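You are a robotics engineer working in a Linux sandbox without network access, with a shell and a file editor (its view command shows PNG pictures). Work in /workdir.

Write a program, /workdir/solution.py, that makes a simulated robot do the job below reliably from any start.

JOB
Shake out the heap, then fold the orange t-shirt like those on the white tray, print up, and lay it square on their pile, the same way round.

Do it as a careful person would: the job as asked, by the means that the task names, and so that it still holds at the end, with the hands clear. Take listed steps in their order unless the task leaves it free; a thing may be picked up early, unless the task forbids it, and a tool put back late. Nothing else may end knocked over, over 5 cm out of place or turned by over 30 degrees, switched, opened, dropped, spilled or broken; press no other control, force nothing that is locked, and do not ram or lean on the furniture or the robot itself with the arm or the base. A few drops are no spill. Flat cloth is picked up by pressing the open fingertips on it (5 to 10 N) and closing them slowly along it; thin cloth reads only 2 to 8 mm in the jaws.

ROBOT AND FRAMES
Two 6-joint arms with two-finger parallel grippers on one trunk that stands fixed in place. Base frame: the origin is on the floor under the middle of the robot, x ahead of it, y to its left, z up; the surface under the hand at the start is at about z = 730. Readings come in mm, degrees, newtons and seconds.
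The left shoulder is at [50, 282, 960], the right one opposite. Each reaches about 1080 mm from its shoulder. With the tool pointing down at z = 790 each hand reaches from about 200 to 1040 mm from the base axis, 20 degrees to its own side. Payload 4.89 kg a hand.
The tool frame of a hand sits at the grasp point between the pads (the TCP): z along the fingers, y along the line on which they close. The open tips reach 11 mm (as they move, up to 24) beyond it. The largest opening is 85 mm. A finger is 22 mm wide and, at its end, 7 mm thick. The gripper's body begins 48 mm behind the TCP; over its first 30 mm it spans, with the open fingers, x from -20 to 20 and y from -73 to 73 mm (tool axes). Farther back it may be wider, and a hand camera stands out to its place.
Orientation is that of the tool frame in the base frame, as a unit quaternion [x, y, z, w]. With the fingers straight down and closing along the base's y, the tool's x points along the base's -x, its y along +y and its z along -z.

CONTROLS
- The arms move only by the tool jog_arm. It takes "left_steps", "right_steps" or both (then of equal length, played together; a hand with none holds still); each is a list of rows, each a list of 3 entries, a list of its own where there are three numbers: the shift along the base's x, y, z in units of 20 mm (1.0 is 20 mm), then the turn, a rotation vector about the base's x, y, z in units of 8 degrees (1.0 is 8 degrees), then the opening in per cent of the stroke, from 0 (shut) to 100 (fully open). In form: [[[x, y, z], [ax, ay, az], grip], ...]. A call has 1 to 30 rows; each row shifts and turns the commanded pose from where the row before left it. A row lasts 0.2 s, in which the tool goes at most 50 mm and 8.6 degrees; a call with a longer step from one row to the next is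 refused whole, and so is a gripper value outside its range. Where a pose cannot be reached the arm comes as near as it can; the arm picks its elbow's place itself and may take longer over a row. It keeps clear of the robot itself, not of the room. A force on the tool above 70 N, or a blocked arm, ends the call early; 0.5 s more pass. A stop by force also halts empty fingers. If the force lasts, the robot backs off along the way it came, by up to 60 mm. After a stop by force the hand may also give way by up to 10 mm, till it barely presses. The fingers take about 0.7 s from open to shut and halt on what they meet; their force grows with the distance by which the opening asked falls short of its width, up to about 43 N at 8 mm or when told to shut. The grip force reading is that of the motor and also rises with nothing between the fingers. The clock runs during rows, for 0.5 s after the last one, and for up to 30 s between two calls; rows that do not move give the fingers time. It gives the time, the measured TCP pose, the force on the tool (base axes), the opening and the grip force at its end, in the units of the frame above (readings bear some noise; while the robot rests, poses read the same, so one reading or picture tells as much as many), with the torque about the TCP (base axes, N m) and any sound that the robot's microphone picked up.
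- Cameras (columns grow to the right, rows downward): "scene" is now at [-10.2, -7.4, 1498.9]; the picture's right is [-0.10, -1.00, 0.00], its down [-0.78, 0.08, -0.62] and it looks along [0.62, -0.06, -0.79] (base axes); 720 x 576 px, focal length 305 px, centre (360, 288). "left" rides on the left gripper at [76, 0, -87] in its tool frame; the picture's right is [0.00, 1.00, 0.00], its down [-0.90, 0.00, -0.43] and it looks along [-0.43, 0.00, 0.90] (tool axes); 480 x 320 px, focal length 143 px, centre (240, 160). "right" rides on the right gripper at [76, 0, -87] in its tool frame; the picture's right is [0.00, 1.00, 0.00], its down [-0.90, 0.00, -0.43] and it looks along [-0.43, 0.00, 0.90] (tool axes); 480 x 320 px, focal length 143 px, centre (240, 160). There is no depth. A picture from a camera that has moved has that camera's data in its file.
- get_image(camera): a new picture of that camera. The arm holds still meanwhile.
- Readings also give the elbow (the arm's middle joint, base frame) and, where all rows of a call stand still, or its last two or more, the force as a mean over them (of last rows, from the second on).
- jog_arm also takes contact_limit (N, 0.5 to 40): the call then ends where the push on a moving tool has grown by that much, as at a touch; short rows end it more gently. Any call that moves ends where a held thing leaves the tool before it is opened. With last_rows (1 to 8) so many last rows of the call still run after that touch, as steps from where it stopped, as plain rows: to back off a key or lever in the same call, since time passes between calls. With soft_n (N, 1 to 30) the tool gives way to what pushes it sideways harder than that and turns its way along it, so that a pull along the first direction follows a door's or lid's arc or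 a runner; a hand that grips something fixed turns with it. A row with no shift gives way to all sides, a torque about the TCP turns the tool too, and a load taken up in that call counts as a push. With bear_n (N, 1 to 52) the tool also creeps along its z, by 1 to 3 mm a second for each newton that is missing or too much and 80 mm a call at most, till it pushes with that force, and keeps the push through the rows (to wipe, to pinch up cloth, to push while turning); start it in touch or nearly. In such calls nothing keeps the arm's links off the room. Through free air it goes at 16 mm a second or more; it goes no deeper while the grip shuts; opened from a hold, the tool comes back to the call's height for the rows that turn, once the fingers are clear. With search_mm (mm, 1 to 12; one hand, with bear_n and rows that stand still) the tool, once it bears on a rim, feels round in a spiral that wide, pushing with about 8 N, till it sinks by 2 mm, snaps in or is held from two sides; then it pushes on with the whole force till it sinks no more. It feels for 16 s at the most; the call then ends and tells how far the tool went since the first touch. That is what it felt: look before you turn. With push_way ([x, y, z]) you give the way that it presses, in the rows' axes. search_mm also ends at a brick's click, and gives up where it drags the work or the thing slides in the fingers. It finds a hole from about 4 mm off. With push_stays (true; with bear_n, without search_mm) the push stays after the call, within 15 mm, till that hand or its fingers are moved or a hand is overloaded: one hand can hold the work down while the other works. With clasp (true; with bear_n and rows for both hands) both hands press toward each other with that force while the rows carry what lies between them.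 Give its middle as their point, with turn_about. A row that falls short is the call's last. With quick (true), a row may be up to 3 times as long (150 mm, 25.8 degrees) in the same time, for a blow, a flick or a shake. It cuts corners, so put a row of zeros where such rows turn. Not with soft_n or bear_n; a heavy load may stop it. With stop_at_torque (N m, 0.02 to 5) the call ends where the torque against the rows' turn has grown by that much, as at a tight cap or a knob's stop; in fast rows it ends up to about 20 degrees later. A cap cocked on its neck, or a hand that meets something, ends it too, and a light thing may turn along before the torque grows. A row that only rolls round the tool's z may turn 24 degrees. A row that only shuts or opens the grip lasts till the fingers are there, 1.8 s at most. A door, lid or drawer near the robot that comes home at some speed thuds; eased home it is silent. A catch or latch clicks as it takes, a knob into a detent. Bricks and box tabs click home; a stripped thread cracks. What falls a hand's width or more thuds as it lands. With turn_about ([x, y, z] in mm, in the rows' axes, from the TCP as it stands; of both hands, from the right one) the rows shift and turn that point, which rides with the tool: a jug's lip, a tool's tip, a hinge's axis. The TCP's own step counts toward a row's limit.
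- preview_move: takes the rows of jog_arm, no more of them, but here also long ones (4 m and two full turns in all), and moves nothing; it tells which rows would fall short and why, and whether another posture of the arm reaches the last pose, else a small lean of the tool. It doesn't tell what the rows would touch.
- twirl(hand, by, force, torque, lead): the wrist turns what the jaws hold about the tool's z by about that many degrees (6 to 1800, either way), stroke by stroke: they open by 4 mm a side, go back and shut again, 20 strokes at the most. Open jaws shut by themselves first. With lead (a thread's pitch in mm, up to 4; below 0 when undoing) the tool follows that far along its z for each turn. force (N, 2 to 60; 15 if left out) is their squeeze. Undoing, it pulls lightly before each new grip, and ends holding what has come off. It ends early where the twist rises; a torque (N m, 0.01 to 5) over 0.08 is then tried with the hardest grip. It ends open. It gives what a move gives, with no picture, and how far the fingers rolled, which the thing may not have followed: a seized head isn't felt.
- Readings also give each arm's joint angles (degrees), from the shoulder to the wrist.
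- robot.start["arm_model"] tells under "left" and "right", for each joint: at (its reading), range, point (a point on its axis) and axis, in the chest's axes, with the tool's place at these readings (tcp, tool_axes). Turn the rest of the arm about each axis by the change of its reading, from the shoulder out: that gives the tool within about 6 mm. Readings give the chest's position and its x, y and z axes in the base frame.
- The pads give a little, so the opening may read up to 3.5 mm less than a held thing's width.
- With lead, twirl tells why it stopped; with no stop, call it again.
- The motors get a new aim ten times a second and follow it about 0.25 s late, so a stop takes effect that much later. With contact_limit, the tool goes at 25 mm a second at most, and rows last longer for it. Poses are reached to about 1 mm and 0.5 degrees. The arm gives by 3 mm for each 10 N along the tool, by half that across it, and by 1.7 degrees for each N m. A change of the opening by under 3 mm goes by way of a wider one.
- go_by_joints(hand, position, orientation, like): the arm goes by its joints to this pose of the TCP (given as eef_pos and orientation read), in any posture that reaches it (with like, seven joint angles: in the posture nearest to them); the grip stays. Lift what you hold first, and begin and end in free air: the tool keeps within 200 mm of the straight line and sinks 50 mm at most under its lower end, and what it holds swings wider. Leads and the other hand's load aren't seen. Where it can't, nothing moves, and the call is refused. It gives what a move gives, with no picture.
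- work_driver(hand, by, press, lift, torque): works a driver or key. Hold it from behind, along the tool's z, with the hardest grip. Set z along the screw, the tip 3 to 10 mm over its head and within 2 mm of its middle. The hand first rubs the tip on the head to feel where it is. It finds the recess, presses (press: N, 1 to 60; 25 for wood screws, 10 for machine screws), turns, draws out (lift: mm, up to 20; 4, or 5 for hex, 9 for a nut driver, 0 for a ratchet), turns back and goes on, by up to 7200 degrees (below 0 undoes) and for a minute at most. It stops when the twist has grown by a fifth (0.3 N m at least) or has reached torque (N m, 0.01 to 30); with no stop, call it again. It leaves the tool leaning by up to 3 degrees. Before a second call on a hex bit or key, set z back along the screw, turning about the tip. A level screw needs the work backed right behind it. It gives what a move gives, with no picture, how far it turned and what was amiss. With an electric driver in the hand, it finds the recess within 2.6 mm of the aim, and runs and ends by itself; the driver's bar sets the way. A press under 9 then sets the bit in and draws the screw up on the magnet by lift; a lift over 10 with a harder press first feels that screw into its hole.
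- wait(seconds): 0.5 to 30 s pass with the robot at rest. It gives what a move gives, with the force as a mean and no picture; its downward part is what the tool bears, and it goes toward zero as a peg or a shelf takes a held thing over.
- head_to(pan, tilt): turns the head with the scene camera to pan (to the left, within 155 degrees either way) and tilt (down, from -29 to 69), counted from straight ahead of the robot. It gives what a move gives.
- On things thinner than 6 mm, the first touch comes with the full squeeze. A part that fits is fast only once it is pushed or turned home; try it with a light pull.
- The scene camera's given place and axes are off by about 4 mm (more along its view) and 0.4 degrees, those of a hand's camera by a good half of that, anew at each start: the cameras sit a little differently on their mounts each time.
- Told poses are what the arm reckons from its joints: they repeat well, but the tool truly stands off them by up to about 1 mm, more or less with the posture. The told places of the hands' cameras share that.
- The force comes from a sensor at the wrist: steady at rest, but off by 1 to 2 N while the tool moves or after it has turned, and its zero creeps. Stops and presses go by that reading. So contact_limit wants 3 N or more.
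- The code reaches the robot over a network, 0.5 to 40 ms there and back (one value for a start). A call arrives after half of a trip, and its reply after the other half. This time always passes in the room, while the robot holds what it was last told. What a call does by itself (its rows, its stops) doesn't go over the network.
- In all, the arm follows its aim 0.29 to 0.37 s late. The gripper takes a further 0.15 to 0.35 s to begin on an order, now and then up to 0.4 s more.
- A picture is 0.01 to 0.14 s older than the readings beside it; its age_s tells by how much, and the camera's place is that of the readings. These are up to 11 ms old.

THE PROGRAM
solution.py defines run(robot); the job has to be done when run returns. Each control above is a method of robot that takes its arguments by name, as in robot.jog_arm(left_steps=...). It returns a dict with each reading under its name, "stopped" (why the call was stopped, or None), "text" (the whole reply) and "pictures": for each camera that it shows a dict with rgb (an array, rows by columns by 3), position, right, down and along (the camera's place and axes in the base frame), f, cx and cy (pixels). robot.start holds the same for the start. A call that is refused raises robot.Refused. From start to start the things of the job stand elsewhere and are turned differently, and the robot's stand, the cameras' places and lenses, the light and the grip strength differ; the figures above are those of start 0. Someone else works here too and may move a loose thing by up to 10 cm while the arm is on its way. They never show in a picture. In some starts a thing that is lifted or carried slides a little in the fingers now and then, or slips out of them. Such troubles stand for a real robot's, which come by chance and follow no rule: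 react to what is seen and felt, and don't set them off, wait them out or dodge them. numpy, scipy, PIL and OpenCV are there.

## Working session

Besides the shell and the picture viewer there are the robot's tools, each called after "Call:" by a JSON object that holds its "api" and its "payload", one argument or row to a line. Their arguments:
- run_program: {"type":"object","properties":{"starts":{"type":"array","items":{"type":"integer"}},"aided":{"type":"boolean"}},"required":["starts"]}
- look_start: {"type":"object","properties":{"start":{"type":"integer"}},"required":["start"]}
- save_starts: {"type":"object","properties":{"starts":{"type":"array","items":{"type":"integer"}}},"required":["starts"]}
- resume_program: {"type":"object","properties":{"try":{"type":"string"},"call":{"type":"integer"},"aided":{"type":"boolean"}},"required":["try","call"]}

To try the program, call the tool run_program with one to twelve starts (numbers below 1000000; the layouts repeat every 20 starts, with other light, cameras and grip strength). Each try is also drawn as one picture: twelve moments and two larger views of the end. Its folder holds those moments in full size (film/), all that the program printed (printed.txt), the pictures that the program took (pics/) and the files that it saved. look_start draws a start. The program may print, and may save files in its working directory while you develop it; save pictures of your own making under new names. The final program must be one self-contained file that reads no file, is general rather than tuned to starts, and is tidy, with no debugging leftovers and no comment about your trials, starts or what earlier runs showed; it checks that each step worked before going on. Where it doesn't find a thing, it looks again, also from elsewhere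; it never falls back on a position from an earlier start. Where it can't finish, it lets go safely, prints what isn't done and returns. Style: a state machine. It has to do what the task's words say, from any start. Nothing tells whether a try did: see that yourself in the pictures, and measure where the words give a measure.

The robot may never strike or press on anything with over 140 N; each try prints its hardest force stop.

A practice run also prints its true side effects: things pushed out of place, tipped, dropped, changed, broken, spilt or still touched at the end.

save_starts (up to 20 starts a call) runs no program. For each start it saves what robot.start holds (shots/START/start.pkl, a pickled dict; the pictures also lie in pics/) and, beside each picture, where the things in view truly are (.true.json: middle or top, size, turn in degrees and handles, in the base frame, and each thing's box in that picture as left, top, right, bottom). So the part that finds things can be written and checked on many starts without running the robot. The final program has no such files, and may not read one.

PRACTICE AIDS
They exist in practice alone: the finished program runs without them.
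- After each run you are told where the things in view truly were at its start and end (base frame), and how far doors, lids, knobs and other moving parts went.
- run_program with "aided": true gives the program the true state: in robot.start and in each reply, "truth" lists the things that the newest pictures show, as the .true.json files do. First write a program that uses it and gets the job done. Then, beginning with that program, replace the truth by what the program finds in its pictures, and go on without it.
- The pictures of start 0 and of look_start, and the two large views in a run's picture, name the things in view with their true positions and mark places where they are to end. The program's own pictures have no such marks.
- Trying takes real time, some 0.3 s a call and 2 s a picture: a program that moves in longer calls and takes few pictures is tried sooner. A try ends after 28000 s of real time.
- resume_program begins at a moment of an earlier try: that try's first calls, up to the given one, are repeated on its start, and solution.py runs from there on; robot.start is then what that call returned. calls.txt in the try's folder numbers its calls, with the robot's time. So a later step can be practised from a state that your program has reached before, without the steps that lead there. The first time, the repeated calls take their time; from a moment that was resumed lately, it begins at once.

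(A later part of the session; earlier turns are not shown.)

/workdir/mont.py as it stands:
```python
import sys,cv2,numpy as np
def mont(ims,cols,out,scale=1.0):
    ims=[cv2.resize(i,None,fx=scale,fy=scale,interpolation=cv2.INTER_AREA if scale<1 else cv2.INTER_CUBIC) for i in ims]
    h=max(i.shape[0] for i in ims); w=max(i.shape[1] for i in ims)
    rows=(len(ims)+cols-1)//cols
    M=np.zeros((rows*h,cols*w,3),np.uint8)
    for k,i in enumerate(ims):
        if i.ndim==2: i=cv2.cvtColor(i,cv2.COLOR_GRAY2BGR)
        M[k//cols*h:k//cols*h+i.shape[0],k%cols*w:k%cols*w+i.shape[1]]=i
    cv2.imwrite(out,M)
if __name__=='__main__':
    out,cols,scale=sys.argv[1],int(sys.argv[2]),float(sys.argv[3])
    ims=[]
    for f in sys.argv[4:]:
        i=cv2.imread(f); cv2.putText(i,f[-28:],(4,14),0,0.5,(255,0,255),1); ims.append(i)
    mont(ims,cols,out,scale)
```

```bash
cd /workdir; ls runs/006_start0 | head -50; grep -h "TEXT" runs/006_start*/log.txt | cut -c1-520 | head -30
```

```text
calls.txt
d01_inspect.png
d02_hang_scene.png
d03_inspect.png
d04_hang_scene.png
d05_inspect.png
d06_hang_scene.png
d07_inspect.png
d08_hang_scene.png
d09_hang_scene.png
d10_inspect.png
d11_hang_scene.png
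d12_hang_scene.png
d13_inspect.png
d14_inspect.png
d15_hang_scene.png
d16_hang_scene.png
film
film.png
log.txt
pics
printed.txt
solution.py
00:27:53 t=27.8 #16   jog 4 {'contact_limit': 4.0} stopped in row 2 (left hand): the force on the tool changed by as much as was asked; the commanded pose now lies on the row's line, as far along as the tool got ([499.3, 330.7, 1298.7], 4.1, [0.7, -2.9, -0.5]) ([498.6, 49.3, 1297.3], 5.6, [0.2, 3.2, -1.2]) TEXT clock: 27.8 | left_eef_pos: [499.3, 330.7, 1298.7] | left_orientation: [0.707, 0.707, 0.0, 0.001] | left_wrist_force: [0.7, -2.9, -0.5] | left_wrist_torque: [-0.1, 0.1, 0.08] | left_opening: 4.1 | left_gripp
00:34:19 t=56.9 #30   jog 4 {'contact_limit': 4.0} stopped in row 1 (left hand): the force on the tool changed by as much as was asked; the commanded pose now lies on the row's line, as far along as the tool got ([499.3, 319.5, 1298.8], 3.2, [0.0, -3.0, -0.2]) ([499.7, 60.4, 1297.4], 4.8, [0.2, 3.0, -0.6]) TEXT clock: 56.9 | left_eef_pos: [499.3, 319.5, 1298.8] | left_orientation: [0.708, 0.707, -0.001, 0.002] | left_wrist_force: [0.0, -3.0, -0.2] | left_wrist_torque: [-0.07, 0.0, -0.03] | left_opening: 3.2 | left_
00:38:43 t=93.3 #44   jog 3 {'contact_limit': 4.0} stopped in row 1 (right hand): the force on the tool changed by as much as was asked; the commanded pose now lies on the row's line, as far along as the tool got ([499.7, 364.4, 1297.4], 3.6, [0.3, -3.0, -0.4]) ([499.9, 15.1, 1297.8], 3.2, [-0.4, 3.4, 0.0]) TEXT clock: 93.3 | left_eef_pos: [499.7, 364.4, 1297.4] | left_orientation: [0.705, 0.709, -0.002, -0.002] | left_wrist_force: [0.3, -3.0, -0.4] | left_wrist_torque: [-0.1, 0.01, -0.03] | left_opening: 3.6 | lef
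00:40:26 t=103.1 #48   jog 6 {}  ([326.8, 358.9, 765.6], 40.8, [0.1, -0.2, 0.1]) ([317.2, 21.6, 767.8], 40.0, [0.0, -0.3, 0.2]) TEXT clock: 103.1 | left_eef_pos: [326.8, 358.9, 765.6] | left_orientation: [0.708, 0.706, 0.001, 0.0] | left_wrist_force: [0.1, -0.2, 0.1] | left_wrist_torque: [0.03, -0.01, 0.01] | left_opening: 40.8 | left_gripper_force: 0.0 | left_joint angles: [-16.3, 4.0, 0.0, 159.8, 164.0, 90.1, -106.5] | left_elbow: [90.9, 422.2
00:43:18 t=129.5 #59   jog 3 {'contact_limit': 4.0} stopped in row 1 (right hand): the force on the tool changed by as much as was asked; the commanded pose now lies on the row's line, as far along as the tool got ([499.7, 352.1, 1297.6], 2.7, [0.1, -3.4, 0.1]) ([500.5, 27.8, 1297.5], 2.4, [-0.3, 3.1, -0.4]) TEXT clock: 129.5 | left_eef_pos: [499.7, 352.1, 1297.6] | left_orientation: [0.706, 0.708, 0.001, 0.001] | left_wrist_force: [0.1, -3.4, 0.1] | left_wrist_torque: [-0.02, 0.01, -0.05] | left_opening: 2.7 | lef
00:44:02 t=134.4 #62   jog 28 {}  ([580.5, 483.7, 1296.7], 2.7, [-1.9, -0.3, -1.1]) ([319.8, 300.3, 1295.8], 2.4, [1.3, 1.5, 0.1]) TEXT clock: 134.4 | left_eef_pos: [580.5, 483.7, 1296.7] | left_orientation: [0.95, 0.312, 0.0, -0.003] | left_wrist_force: [-1.9, -0.3, -1.1] | left_wrist_torque: [-0.08, -0.04, 0.05] | left_opening: 2.7 | left_gripper_force: 42.7 | left_joint angles: [-21.6, 6.5, 0.0, 60.0, 66.5, 90.3, -165.4] | left_elbow: [106.9, 43
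00:45:10 t=143.9 #66   jog 6 {}  ([323.6, 346.4, 766.0], 40.0, [0.1, 0.0, 0.6]) ([314.7, 32.7, 768.0], 40.5, [0.0, -0.3, 0.0]) TEXT clock: 143.9 | left_eef_pos: [323.6, 346.4, 766.0] | left_orientation: [0.708, 0.706, -0.002, 0.0] | left_wrist_force: [0.1, 0.0, 0.6] | left_wrist_torque: [0.0, 0.04, 0.02] | left_opening: 40.0 | left_gripper_force: 0.1 | left_joint angles: [-13.8, 3.7, 0.0, 159.6, 163.0, 89.9, -104.0] | left_elbow: [88.0, 420.1, 
00:47:51 t=169.0 #77   jog 3 {'contact_limit': 4.0} stopped in row 1 (left hand): the force on the tool changed by as much as was asked; the commanded pose now lies on the row's line, as far along as the tool got ([500.9, 348.5, 1297.2], 4.1, [-0.2, -2.8, -0.4]) ([499.9, 31.2, 1298.8], 2.4, [0.5, 3.1, 0.3]) TEXT clock: 169.0 | left_eef_pos: [500.9, 348.5, 1297.2] | left_orientation: [0.707, 0.707, -0.001, 0.003] | left_wrist_force: [-0.2, -2.8, -0.4] | left_wrist_torque: [-0.15, -0.03, -0.03] | left_opening: 4.1 | 
00:48:43 t=175.6 #80   jog 28 {}  ([576.7, 481.0, 1298.3], 4.1, [-1.0, -0.4, -1.2]) ([319.6, 302.4, 1297.8], 2.4, [0.8, 1.8, 0.5]) TEXT clock: 175.6 | left_eef_pos: [576.7, 481.0, 1298.3] | left_orientation: [0.95, 0.312, 0.002, 0.003] | left_wrist_force: [-1.0, -0.4, -1.2] | left_wrist_torque: [-0.05, 0.05, 0.08] | left_opening: 4.1 | left_gripper_force: 43.3 | left_joint angles: [-21.8, 5.7, 0.0, 60.6, 66.5, 89.7, -165.4] | left_elbow: [101.8, 42
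00:50:07 t=186.3 #84   jog 6 {}  ([324.9, 344.0, 766.2], 40.0, [0.5, -0.3, -0.2]) ([314.6, 35.5, 768.3], 40.0, [0.1, -0.6, 0.0]) TEXT clock: 186.3 | left_eef_pos: [324.9, 344.0, 766.2] | left_orientation: [0.704, 0.71, -0.002, 0.002] | left_wrist_force: [0.5, -0.3, -0.2] | left_wrist_torque: [0.01, 0.07, 0.02] | left_opening: 40.0 | left_gripper_force: 0.1 | left_joint angles: [-13.4, 3.9, 0.0, 159.6, 163.4, 89.7, -102.8] | left_elbow: [89.8, 420
00:53:29 t=222.4 #101   jog 4 {'contact_limit': 4.0} stopped in row 2 (left hand): the force on the tool changed by as much as was asked; the commanded pose now lies on the row's line, as far along as the tool got ([500.9, 368.4, 1297.3], 3.2, [0.1, -3.6, -0.1]) ([501.1, 12.6, 1296.9], 4.4, [-1.0, 3.2, 0.3]) TEXT clock: 222.4 | left_eef_pos: [500.9, 368.4, 1297.3] | left_orientation: [0.708, 0.707, 0.0, 0.001] | left_wrist_force: [0.1, -3.6, -0.1] | left_wrist_torque: [-0.04, -0.01, -0.01] | left_opening: 3.2 | lef
00:54:19 t=228.3 #104   jog 28 {}  ([588.5, 487.4, 1298.3], 3.2, [-1.1, -0.3, -1.1]) ([308.9, 281.7, 1298.5], 4.4, [1.2, 1.0, 0.0]) TEXT clock: 228.3 | left_eef_pos: [588.5, 487.4, 1298.3] | left_orientation: [0.945, 0.327, 0.0, 0.001] | left_wrist_force: [-1.1, -0.3, -1.1] | left_wrist_torque: [-0.06, 0.02, 0.02] | left_opening: 3.2 | left_gripper_force: 5.7 | left_joint angles: [-21.9, 7.7, 0.0, 58.3, 66.1, 89.9, -163.6] | left_elbow: [116.0, 434.
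00:55:34 t=237.7 #108   jog 6 {}  ([327.4, 361.5, 766.3], 40.0, [0.1, -0.5, 0.0]) ([314.9, 19.2, 769.3], 40.0, [0.1, -0.5, 0.1]) TEXT clock: 237.7 | left_eef_pos: [327.4, 361.5, 766.3] | left_orientation: [0.708, 0.706, 0.0, -0.001] | left_wrist_force: [0.1, -0.5, 0.0] | left_wrist_torque: [0.07, 0.01, -0.01] | left_opening: 40.0 | left_gripper_force: 0.0 | left_joint angles: [-16.9, 3.7, 0.0, 159.7, 163.2, 90.0, -107.0] | left_elbow: [88.0, 421.
00:30:48 t=35.5 #16   jog 4 {'contact_limit': 4.0} stopped in row 2 (right hand): the force on the tool changed by as much as was asked; the commanded pose now lies on the row's line, as far along as the tool got ([499.8, 345.8, 1298.3], 4.1, [0.5, -3.3, 0.3]) ([499.5, 53.2, 1297.7], 5.2, [-0.1, 3.2, -0.5]) TEXT clock: 35.5 | left_eef_pos: [499.8, 345.8, 1298.3] | left_orientation: [0.708, 0.706, -0.001, -0.001] | left_wrist_force: [0.5, -3.3, 0.3] | left_wrist_torque: [-0.11, 0.04, 0.07] | left_opening: 4.1 | left
00:34:07 t=45.7 #20   jog 6 {}  ([320.4, 340.1, 768.5], 40.0, [0.0, 0.4, 0.3]) ([315.4, 60.4, 768.9], 40.0, [0.3, 0.1, 0.3]) TEXT clock: 45.7 | left_eef_pos: [320.4, 340.1, 768.5] | left_orientation: [0.705, 0.709, 0.002, 0.0] | left_wrist_force: [0.0, 0.4, 0.3] | left_wrist_torque: [-0.06, 0.0, 0.01] | left_opening: 40.0 | left_gripper_force: 0.1 | left_joint angles: [-12.3, 2.7, 0.0, 160.0, 163.0, 90.1, -102.0] | left_elbow: [81.0, 416.9, 1
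00:37:11 t=70.9 #31   jog 3 {'contact_limit': 4.0} stopped in row 3 (right hand): the force on the tool changed by as much as was asked; the commanded pose now lies on the row's line, as far along as the tool got ([500.0, 433.6, 1298.3], 4.1, [0.1, -3.6, -0.4]) ([500.2, -33.9, 1297.4], 6.7, [0.2, 2.9, -0.1]) TEXT clock: 70.9 | left_eef_pos: [500.0, 433.6, 1298.3] | left_orientation: [0.706, 0.708, 0.0, 0.001] | left_wrist_force: [0.1, -3.6, -0.4] | left_wrist_torque: [-0.05, 0.05, -0.03] | left_opening: 4.1 | left_
00:38:48 t=80.1 #35   jog 6 {}  ([333.9, 427.7, 764.7], 40.0, [0.1, 0.2, -0.1]) ([315.9, -28.3, 769.2], 40.0, [-0.2, -0.1, 0.4]) TEXT clock: 80.1 | left_eef_pos: [333.9, 427.7, 764.7] | left_orientation: [0.707, 0.707, 0.001, 0.001] | left_wrist_force: [0.1, 0.2, -0.1] | left_wrist_torque: [0.0, 0.03, -0.02] | left_opening: 40.0 | left_gripper_force: 0.0 | left_joint angles: [-31.0, 4.3, 0.0, 160.0, 164.5, 89.9, -121.0] | left_elbow: [91.2, 431.1
00:40:50 t=101.4 #46   jog 3 {'contact_limit': 4.0} stopped in row 1 (left hand): the force on the tool changed by as much as was asked; the commanded pose now lies on the row's line, as far along as the tool got ([500.5, 372.3, 1297.8], 3.7, [-0.4, -3.5, 0.0]) ([499.6, 27.5, 1297.7], 3.7, [0.0, 3.4, 0.1]) TEXT clock: 101.4 | left_eef_pos: [500.5, 372.3, 1297.8] | left_orientation: [0.708, 0.706, -0.001, 0.003] | left_wrist_force: [-0.4, -3.5, 0.0] | left_wrist_torque: [-0.07, -0.04, -0.02] | left_opening: 3.7 | le
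00:42:20 t=110.8 #50   jog 6 {}  ([328.7, 365.8, 764.8], 39.6, [0.0, -0.1, 0.2]) ([315.6, 33.6, 768.0], 40.7, [0.5, -0.5, -0.1]) TEXT clock: 110.8 | left_eef_pos: [328.7, 365.8, 764.8] | left_orientation: [0.71, 0.705, 0.0, -0.002] | left_wrist_force: [0.0, -0.1, 0.2] | left_wrist_torque: [0.01, 0.01, 0.0] | left_opening: 39.6 | left_gripper_force: 0.1 | left_joint angles: [-17.6, 4.4, 0.0, 159.7, 164.1, 90.2, -108.0] | left_elbow: [93.1, 422.8, 
00:45:19 t=139.6 #61   jog 3 {'contact_limit': 4.0} stopped in row 2 (left hand): the held thing left the tool; the commanded pose is now the measured one ([500.1, 431.2, 1298.4], 0.0, [0.0, 0.3, 0.1]) ([500.4, -30.8, 1296.9], 4.1, [-0.7, 0.0, -0.7]) TEXT clock: 139.6 | left_eef_pos: [500.1, 431.2, 1298.4] | left_orientation: [0.707, 0.707, 0.001, 0.002] | left_wrist_force: [0.0, 0.3, 0.1] | left_wrist_torque: [-0.02, 0.02, 0.02] | left_opening: 0.0 | left_gripper_force: 19.6 | left_joint angles: [-19.3, -5.5, 0.0,
00:46:45 t=149.6 #66   jog 6 {}  ([333.8, 425.8, 765.4], 40.0, [0.6, 0.2, 0.1]) ([315.4, -25.6, 769.7], 40.0, [0.0, 0.3, 0.2]) TEXT clock: 149.6 | left_eef_pos: [333.8, 425.8, 765.4] | left_orientation: [0.705, 0.709, -0.004, 0.0] | left_wrist_force: [0.6, 0.2, 0.1] | left_wrist_torque: [0.0, 0.08, 0.02] | left_opening: 40.0 | left_gripper_force: 0.1 | left_joint angles: [-30.6, 4.0, 0.0, 159.6, 163.2, 89.9, -120.3] | left_elbow: [89.0, 428.8, 
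00:53:50 t=219.1 #95   jog 3 {'contact_limit': 4.0} stopped in row 2 (right hand): the force on the tool changed by as much as was asked; the commanded pose now lies on the row's line, as far along as the tool got ([500.3, 392.3, 1298.0], 4.1, [0.3, -3.0, 0.0]) ([500.4, 7.3, 1298.2], 4.4, [-0.3, 3.0, 0.1]) TEXT clock: 219.1 | left_eef_pos: [500.3, 392.3, 1298.0] | left_orientation: [0.706, 0.708, 0.001, -0.003] | left_wrist_force: [0.3, -3.0, 0.0] | left_wrist_torque: [-0.13, 0.03, -0.04] | left_opening: 4.1 | left
00:55:02 t=228.4 #99   jog 6 {}  ([332.4, 386.8, 764.2], 40.0, [0.4, 0.0, 0.6]) ([315.6, 13.1, 769.2], 40.3, [0.3, 0.2, 0.4]) TEXT clock: 228.4 | left_eef_pos: [332.4, 386.8, 764.2] | left_orientation: [0.709, 0.705, 0.001, 0.003] | left_wrist_force: [0.4, 0.0, 0.6] | left_wrist_torque: [0.01, 0.06, -0.01] | left_opening: 40.0 | left_gripper_force: 0.0 | left_joint angles: [-22.5, 4.5, 0.0, 160.0, 164.7, 89.8, -112.8] | left_elbow: [94.0, 426.
00:28:19 t=29.1 #16   jog 4 {'contact_limit': 4.0} stopped in row 2 (right hand): the force on the tool changed by as much as was asked; the commanded pose now lies on the row's line, as far along as the tool got ([499.8, 334.1, 1298.0], 7.3, [-0.1, -2.3, 0.1]) ([499.7, 64.7, 1297.7], 2.8, [0.5, 3.0, 0.7]) TEXT clock: 29.1 | left_eef_pos: [499.8, 334.1, 1298.0] | left_orientation: [0.707, 0.707, 0.001, 0.001] | left_wrist_force: [-0.1, -2.3, 0.1] | left_wrist_torque: [-0.06, -0.03, 0.05] | left_opening: 7.3 | left_
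00:35:47 t=65.0 #30   jog 4 {'contact_limit': 4.0} stopped in row 2 (left hand): the force on the tool changed by as much as was asked; the commanded pose now lies on the row's line, as far along as the tool got ([501.1, 377.0, 1297.8], 3.1, [0.3, -3.2, 0.2]) ([499.4, 22.1, 1298.5], 4.5, [0.1, 3.0, -0.8]) TEXT clock: 65.0 | left_eef_pos: [501.1, 377.0, 1297.8] | left_orientation: [0.708, 0.706, -0.001, -0.001] | left_wrist_force: [0.3, -3.2, 0.2] | left_wrist_torque: [-0.09, 0.05, -0.03] | left_opening: 3.1 | left_
00:37:13 t=74.2 #34   jog 6 {}  ([328.7, 371.3, 765.8], 40.3, [0.1, 0.4, -0.2]) ([314.8, 27.7, 768.7], 40.9, [-0.1, 0.2, -0.4]) TEXT clock: 74.2 | left_eef_pos: [328.7, 371.3, 765.8] | left_orientation: [0.707, 0.708, 0.0, 0.0] | left_wrist_force: [0.1, 0.4, -0.2] | left_wrist_torque: [-0.06, 0.02, 0.01] | left_opening: 40.3 | left_gripper_force: 0.0 | left_joint angles: [-19.1, 3.8, 0.0, 159.9, 163.7, 90.0, -109.0] | left_elbow: [88.9, 423.0, 1
00:39:30 t=95.9 #45   jog 4 {'contact_limit': 4.0} stopped in row 2 (right hand): the force on the tool changed by as much as was asked; the commanded pose now lies on the row's line, as far along as the tool got ([499.9, 362.7, 1298.3], 3.9, [0.0, -2.4, 0.3]) ([500.7, 36.9, 1298.3], 3.9, [0.4, 3.1, 0.4]) TEXT clock: 95.9 | left_eef_pos: [499.9, 362.7, 1298.3] | left_orientation: [0.707, 0.707, 0.002, 0.003] | left_wrist_force: [0.0, -2.4, 0.3] | left_wrist_torque: [-0.1, -0.01, 0.03] | left_opening: 3.9 | left_gri
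00:41:48 t=105.8 #49   jog 6 {}  ([325.8, 356.0, 766.0], 40.3, [0.0, -0.5, 0.6]) ([316.2, 42.6, 769.5], 40.0, [-0.2, 0.7, 0.7]) TEXT clock: 105.8 | left_eef_pos: [325.8, 356.0, 766.0] | left_orientation: [0.706, 0.708, -0.004, -0.001] | left_wrist_force: [0.0, -0.5, 0.6] | left_wrist_torque: [0.06, 0.02, 0.01] | left_opening: 40.3 | left_gripper_force: 0.0 | left_joint angles: [-16.0, 3.8, 0.0, 159.6, 162.8, 89.8, -105.8] | left_elbow: [88.9, 42
00:45:14 t=135.2 #60   jog 3 {'contact_limit': 4.0} stopped in row 2 (right hand): the force on the tool changed by as much as was asked; the commanded pose now lies on the row's line, as far along as the tool got ([500.6, 391.4, 1297.8], 3.1, [0.6, -2.8, -0.4]) ([501.2, 8.5, 1297.7], 4.5, [0.2, 3.3, 0.0]) TEXT clock: 135.2 | left_eef_pos: [500.6, 391.4, 1297.8] | left_orientation: [0.707, 0.708, 0.003, 0.002] | left_wrist_force: [0.6, -2.8, -0.4] | left_wrist_torque: [-0.14, 0.09, -0.02] | left_opening: 3.1 | left
00:46:33 t=145.2 #64   jog 6 {}  ([330.6, 385.1, 765.2], 40.3, [0.5, -0.4, -0.3]) ([313.8, 13.4, 770.1], 40.3, [0.3, 0.1, 0.1]) TEXT clock: 145.2 | left_eef_pos: [330.6, 385.1, 765.2] | left_orientation: [0.707, 0.707, -0.002, 0.001] | left_wrist_force: [0.5, -0.4, -0.3] | left_wrist_torque: [0.09, 0.06, 0.0] | left_opening: 40.3 | left_gripper_force: 0.0 | left_joint angles: [-22.2, 3.8, 0.0, 159.9, 163.6, 89.9, -112.2] | left_elbow: [89.0, 424
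```

```bash
cd /workdir; cat > mz.py <<'E'
"""mz.py RUN PATTERN [scale] [maxcols] [starts]: one row per start"""
import sys,glob,cv2,numpy as np,re
from mont import mont
run,pat=sys.argv[1],sys.argv[2]; sc=float(sys.argv[3]) if len(sys.argv)>3 else 1; mc=int(sys.argv[4]) if len(sys.argv)>4 else 7
dirs=sorted(glob.glob(f'runs/{run}_start*'),key=lambda d:int(d.split('start')[1]))
if len(sys.argv)>5: dirs=[d for d in dirs if d.split('start')[1] in sys.argv[5].split(',')]
rows=[]
for d in dirs:
    fs=sorted([f for f in glob.glob(d+'/d*.png') if re.search(pat,f.split('/')[-1])],key=lambda f:int(re.findall(r'/d(\d+)_',f)[0]))
    ims=[]
    for f in fs:
        i=cv2.imread(f)
        if 'scene' in f:
            h,w=i.shape[:2]; i=i[max(h//2-270,0):h//2+130,w//2-290:w//2+130]; i=cv2.resize(i,(304,272),interpolation=cv2.INTER_AREA)
        cv2.putText(i,d.split('start')[1]+':'+f.split('/')[-1][:-4],(3,i.shape[0]-5),0,0.42,(255,0,255),1); ims.append(i)
    if ims: rows.append(ims[:mc] if mc>0 else ims[mc:])
n=max(map(len,rows)); flat=[]
for r in rows: flat+=r+[np.zeros((2,2,3),np.uint8)]*(n-len(r))
mont(flat,n,'v/a.png',sc)
E
python3 mz.py 006 inspect 1.0 7 0,1,2,6,8,10,11; grep -n "short" runs/006_start0/calls.txt | head -3; sed -n 1,3p runs/006_start0/calls.txt | cut -c1-300; grep -E "PILE" runs/006_start*/log.txt | cut -c1-140; sed -n 1,40p runs/006_start5/log.txt | cut -c1-200
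```

```text
1 2.8 s jog_arm
2 2.8 s get_image
3 5.7 s jog_arm
runs/006_start0/log.txt:00:21:18 t=7.1 #6 PILE [419.3, -361.1] 150.7 [205.1, 223.6] 791.0 out 8
runs/006_start1/log.txt:00:21:20 t=7.3 #6 PILE [359.0, -378.8] 180.4 [208.0, 225.5] 786.0 out 7
runs/006_start10/log.txt:00:21:19 t=7.2 #6 PILE [395.5, -362.0] 163.6 [203.2, 222.1] 789.9 out 7
runs/006_start11/log.txt:00:21:20 t=7.2 #6 PILE [415.8, -330.0] 159.8 [204.3, 224.4] 796.5 out 7
runs/006_start2/log.txt:00:21:46 t=7.1 #6 PILE [519.3, -321.9] 156.6 [203.6, 221.8] 789.8 out 8
runs/006_start3/log.txt:00:21:47 t=7.4 #6 PILE [402.8, -323.7] -164.6 [204.2, 222.5] 791.9 out 7
runs/006_start4/log.txt:00:21:51 t=7.2 #6 PILE [424.2, -309.8] -160.6 [203.4, 220.4] 791.6 out 8
runs/006_start5/log.txt:00:21:50 t=7.4 #6 PILE [378.9, -357.5] 169.6 [202.9, 223.3] 790.7 out 7
runs/006_start6/log.txt:00:21:49 t=7.5 #6 PILE [381.7, -306.1] 187.4 [204.3, 223.1] 795.0 out 7
runs/006_start7/log.txt:00:21:19 t=7.4 #6 PILE [494.5, -390.0] -160.0 [204.5, 223.1] 785.8 out 8
runs/006_start8/log.txt:00:21:20 t=7.3 #6 PILE [386.0, -368.3] -163.0 [205.8, 224.1] 790.9 out 7
runs/006_start9/log.txt:00:21:50 t=7.4 #6 PILE [371.9, -367.5] 186.8 [206.2, 225.6] 787.3 out 7
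00:21:41 t=0.0 #0 VARIANT 5 [(100, -100), (-60, 0), (-60, 0), (100, -100), (-60, 0), (-60, 0), (0, 0)] 24.0 7.0 0.0
00:21:41 t=0.0 #0 STATE survey
00:21:44 t=2.9 #1   jog 11 {}  ([520.2, 430.0, 1133.9], 85.2, [-0.8, -2.2, 0.3]) ([519.5, -330.0, 1132.8], 85.2, [1.3, 0.9, 3.1]) 
00:21:45 t=2.9 #2   pic scene {'own_corners': [[493.0, 25.0, 732.0], [569.0, 43.0, 731.0], [591.0, -78.0, 731.0], [513.0, 93.0, 733.0]], 'neck': [665.0, -33.0, 731.0], 'lies_open': 0.17, 'top_z': 858.
00:21:47 t=5.9 #3   jog 11 {}  ([519.9, 430.2, 1132.8], 85.2, [-1.1, -1.9, 1.0]) ([428.4, -502.0, 1032.5], 85.2, [-0.8, -0.2, 0.5]) 
00:21:48 t=5.9 #4   pic right {'own_corners': [[493.0, 25.0, 732.0], [569.0, 43.0, 731.0], [591.0, -78.0, 731.0], [513.0, 93.0, 733.0]], 'neck': [665.0, -33.0, 731.0], 'lies_open': 0.17, 'top_z': 858.
00:21:50 t=7.4 #5   jog 4 {}  ([520.0, 430.2, 1132.6], 85.2, [-0.9, -2.2, 0.4]) ([427.7, -352.5, 1033.0], 85.2, [-0.1, -0.3, 0.4]) 
00:21:50 t=7.4 #6   pic right {'own_corners': [[493.0, 25.0, 732.0], [569.0, 43.0, 731.0], [591.0, -78.0, 731.0], [513.0, 93.0, 733.0]], 'neck': [665.0, -33.0, 731.0], 'lies_open': 0.17, 'top_z': 858.
00:21:50 t=7.4 #6 PILE [378.9, -357.5] 169.6 [202.9, 223.3] 790.7 out 7
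00:21:51 t=7.4 #6 LAYOUT [445.2, 423.0] [520.0, 200.0]
00:21:51 t=7.4 #6 STATE inspect
00:21:53 t=10.4 #7   jog 11 {}  ([520.0, 430.1, 1132.6], 85.2, [-0.9, -2.1, 0.9]) ([520.3, -330.3, 1132.9], 85.2, [1.4, 0.8, 3.3]) 
00:21:55 t=10.4 #8   pic scene {'own_corners': [[493.0, 25.0, 732.0], [569.0, 43.0, 731.0], [591.0, -78.0, 731.0], [513.0, 93.0, 733.0]], 'neck': [665.0, -33.0, 731.0], 'lies_open': 0.17, 'top_z': 858
00:21:55 t=10.4 #8 INSPECT 5/0 ov 0.19 fol 0.19 hem 0.00 0.00 A 34 logo 0 shake_out [762.8, -6.9] 213.4
00:21:55 t=10.4 #8 STATE shake_out
00:21:59 t=13.9 #9   jog 13 {}  ([497.7, 71.8, 923.2], 85.2, [0.3, 0.1, 0.4]) ([706.2, -4.9, 923.2], 85.2, [1.9, 2.5, 5.0]) 
00:22:00 t=13.9 #10   pic left {'own_corners': [[493.0, 25.0, 732.0], [569.0, 43.0, 731.0], [591.0, -78.0, 731.0], [513.0, 93.0, 733.0]], 'neck': [665.0, -33.0, 731.0], 'lies_open': 0.17, 'top_z': 858
00:22:01 t=13.9 #11   pic right {'own_corners': [[493.0, 25.0, 732.0], [569.0, 43.0, 731.0], [591.0, -78.0, 731.0], [513.0, 93.0, 733.0]], 'neck': [665.0, -33.0, 731.0], 'lies_open': 0.17, 'top_z': 85
00:22:01 t=13.9 #11 STATE recover
00:22:02 t=15.7 #12   jog 2 {}  ([497.6, 72.1, 933.2], 51.2, [-0.3, -0.1, 0.3]) ([706.2, -5.0, 932.2], 51.2, [1.9, 1.6, 4.7]) 
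00:22:02 t=15.7 #12 STATE inspect
00:22:06 t=18.6 #13   jog 11 {}  ([520.4, 430.1, 1132.9], 85.2, [-0.7, -1.9, -0.1]) ([520.2, -330.6, 1132.8], 85.2, [1.3, 0.7, 3.3]) 
00:22:07 t=18.6 #14   pic scene {'own_corners': [[493.0, 25.0, 732.0], [569.0, 43.0, 731.0], [591.0, -78.0, 731.0], [513.0, 93.0, 733.0]], 'neck': [665.0, -33.0, 731.0], 'lies_open': 0.17, 'top_z': 85
00:22:07 t=18.6 #14 INSPECT 5/1 ov 0.19 fol 0.20 hem 0.00 0.00 A 34 logo 0 shake_out [762.7, -6.3] 213.8
00:22:07 t=18.6 #14 STATE shake_out
00:22:11 t=22.0 #15   jog 13 {}  ([611.5, 92.0, 922.6], 85.2, [-1.2, -3.3, 0.6]) ([497.3, 41.6, 923.6], 85.2, [0.7, 0.2, 1.4]) 
00:22:12 t=22.0 #16   pic left {'own_corners': [[493.0, 25.0, 732.0], [569.0, 43.0, 731.0], [591.0, -78.0, 731.0], [513.0, 93.0, 733.0]], 'neck': [665.0, -33.0, 731.0], 'lies_open': 0.17, 'top_z': 858
00:22:13 t=22.0 #17   pic right {'own_corners': [[493.0, 25.0, 732.0], [569.0, 43.0, 731.0], [591.0, -78.0, 731.0], [513.0, 93.0, 733.0]], 'neck': [665.0, -33.0, 731.0], 'lies_open': 0.17, 'top_z': 85
00:22:13 t=22.0 #17 CORNERS [[636.2, 87.9], [473.1, 33.8]] [[10.5, -51.2], [-5.8, 1.9]]
00:22:15 t=23.7 #18   jog 6 {}  ([615.9, 83.6, 907.6], 42.0, [-0.9, -2.6, 0.6]) ([492.6, 39.9, 905.0], 42.0, [0.5, 0.4, 0.7]) TEXT clock: 23.7 | left_eef_pos: [615.9, 83.6, 907.6] | left_orientation: 
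00:22:15 t=23.7 #18 STATE recover
00:22:18 t=25.2 #19   jog 2 {}  ([615.6, 83.7, 935.6], 50.8, [-1.6, -3.1, 0.9]) ([492.5, 39.9, 932.7], 50.8, [0.6, 0.4, 1.1]) 
00:22:18 t=25.2 #19 STATE inspect
00:22:20 t=28.1 #20   jog 11 {}  ([519.8, 429.8, 1132.9], 84.8, [-0.5, -2.2, 0.5]) ([520.4, -329.9, 1133.1], 84.8, [1.3, 1.2, 3.0]) 
00:22:22 t=28.1 #21   pic scene {'own_corners': [[493.0, 25.0, 732.0], [569.0, 43.0, 731.0], [591.0, -78.0, 731.0], [513.0, 93.0, 733.0]], 'neck': [665.0, -33.0, 731.0], 'lies_open': 0.17, 'top_z': 85
00:22:22 t=28.1 #21 INSPECT 5/2 ov 0.19 fol 0.19 hem 0.00 0.00 A 34 logo 0 shake_out [763.1, -7.3] 213.6
00:22:22 t=28.1 #21 STATE shake_out
00:22:26 t=31.5 #22   jog 13 {}  ([612.7, 91.3, 923.0], 84.8, [-1.0, -2.9, 1.3]) ([495.7, 42.6, 923.3], 84.8, [0.6, 0.2, 0.4]) 
00:22:26 t=31.5 #23   pic left {'own_corners': [[493.0, 25.0, 732.0], [569.0, 43.0, 731.0], [591.0, -78.0, 731.0], [513.0, 93.0, 733.0]], 'neck': [665.0, -33.0, 731.0], 'lies_open': 0.17, 'top_z': 858
00:22:27 t=31.5 #24   pic right {'own_corners': [[493.0, 25.0, 732.0], [569.0, 43.0, 731.0], [591.0, -78.0, 731.0], [513.0, 93.0, 733.0]], 'neck': [665.0, -33.0, 731.0], 'lies_open': 0.17, 'top_z': 85
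```

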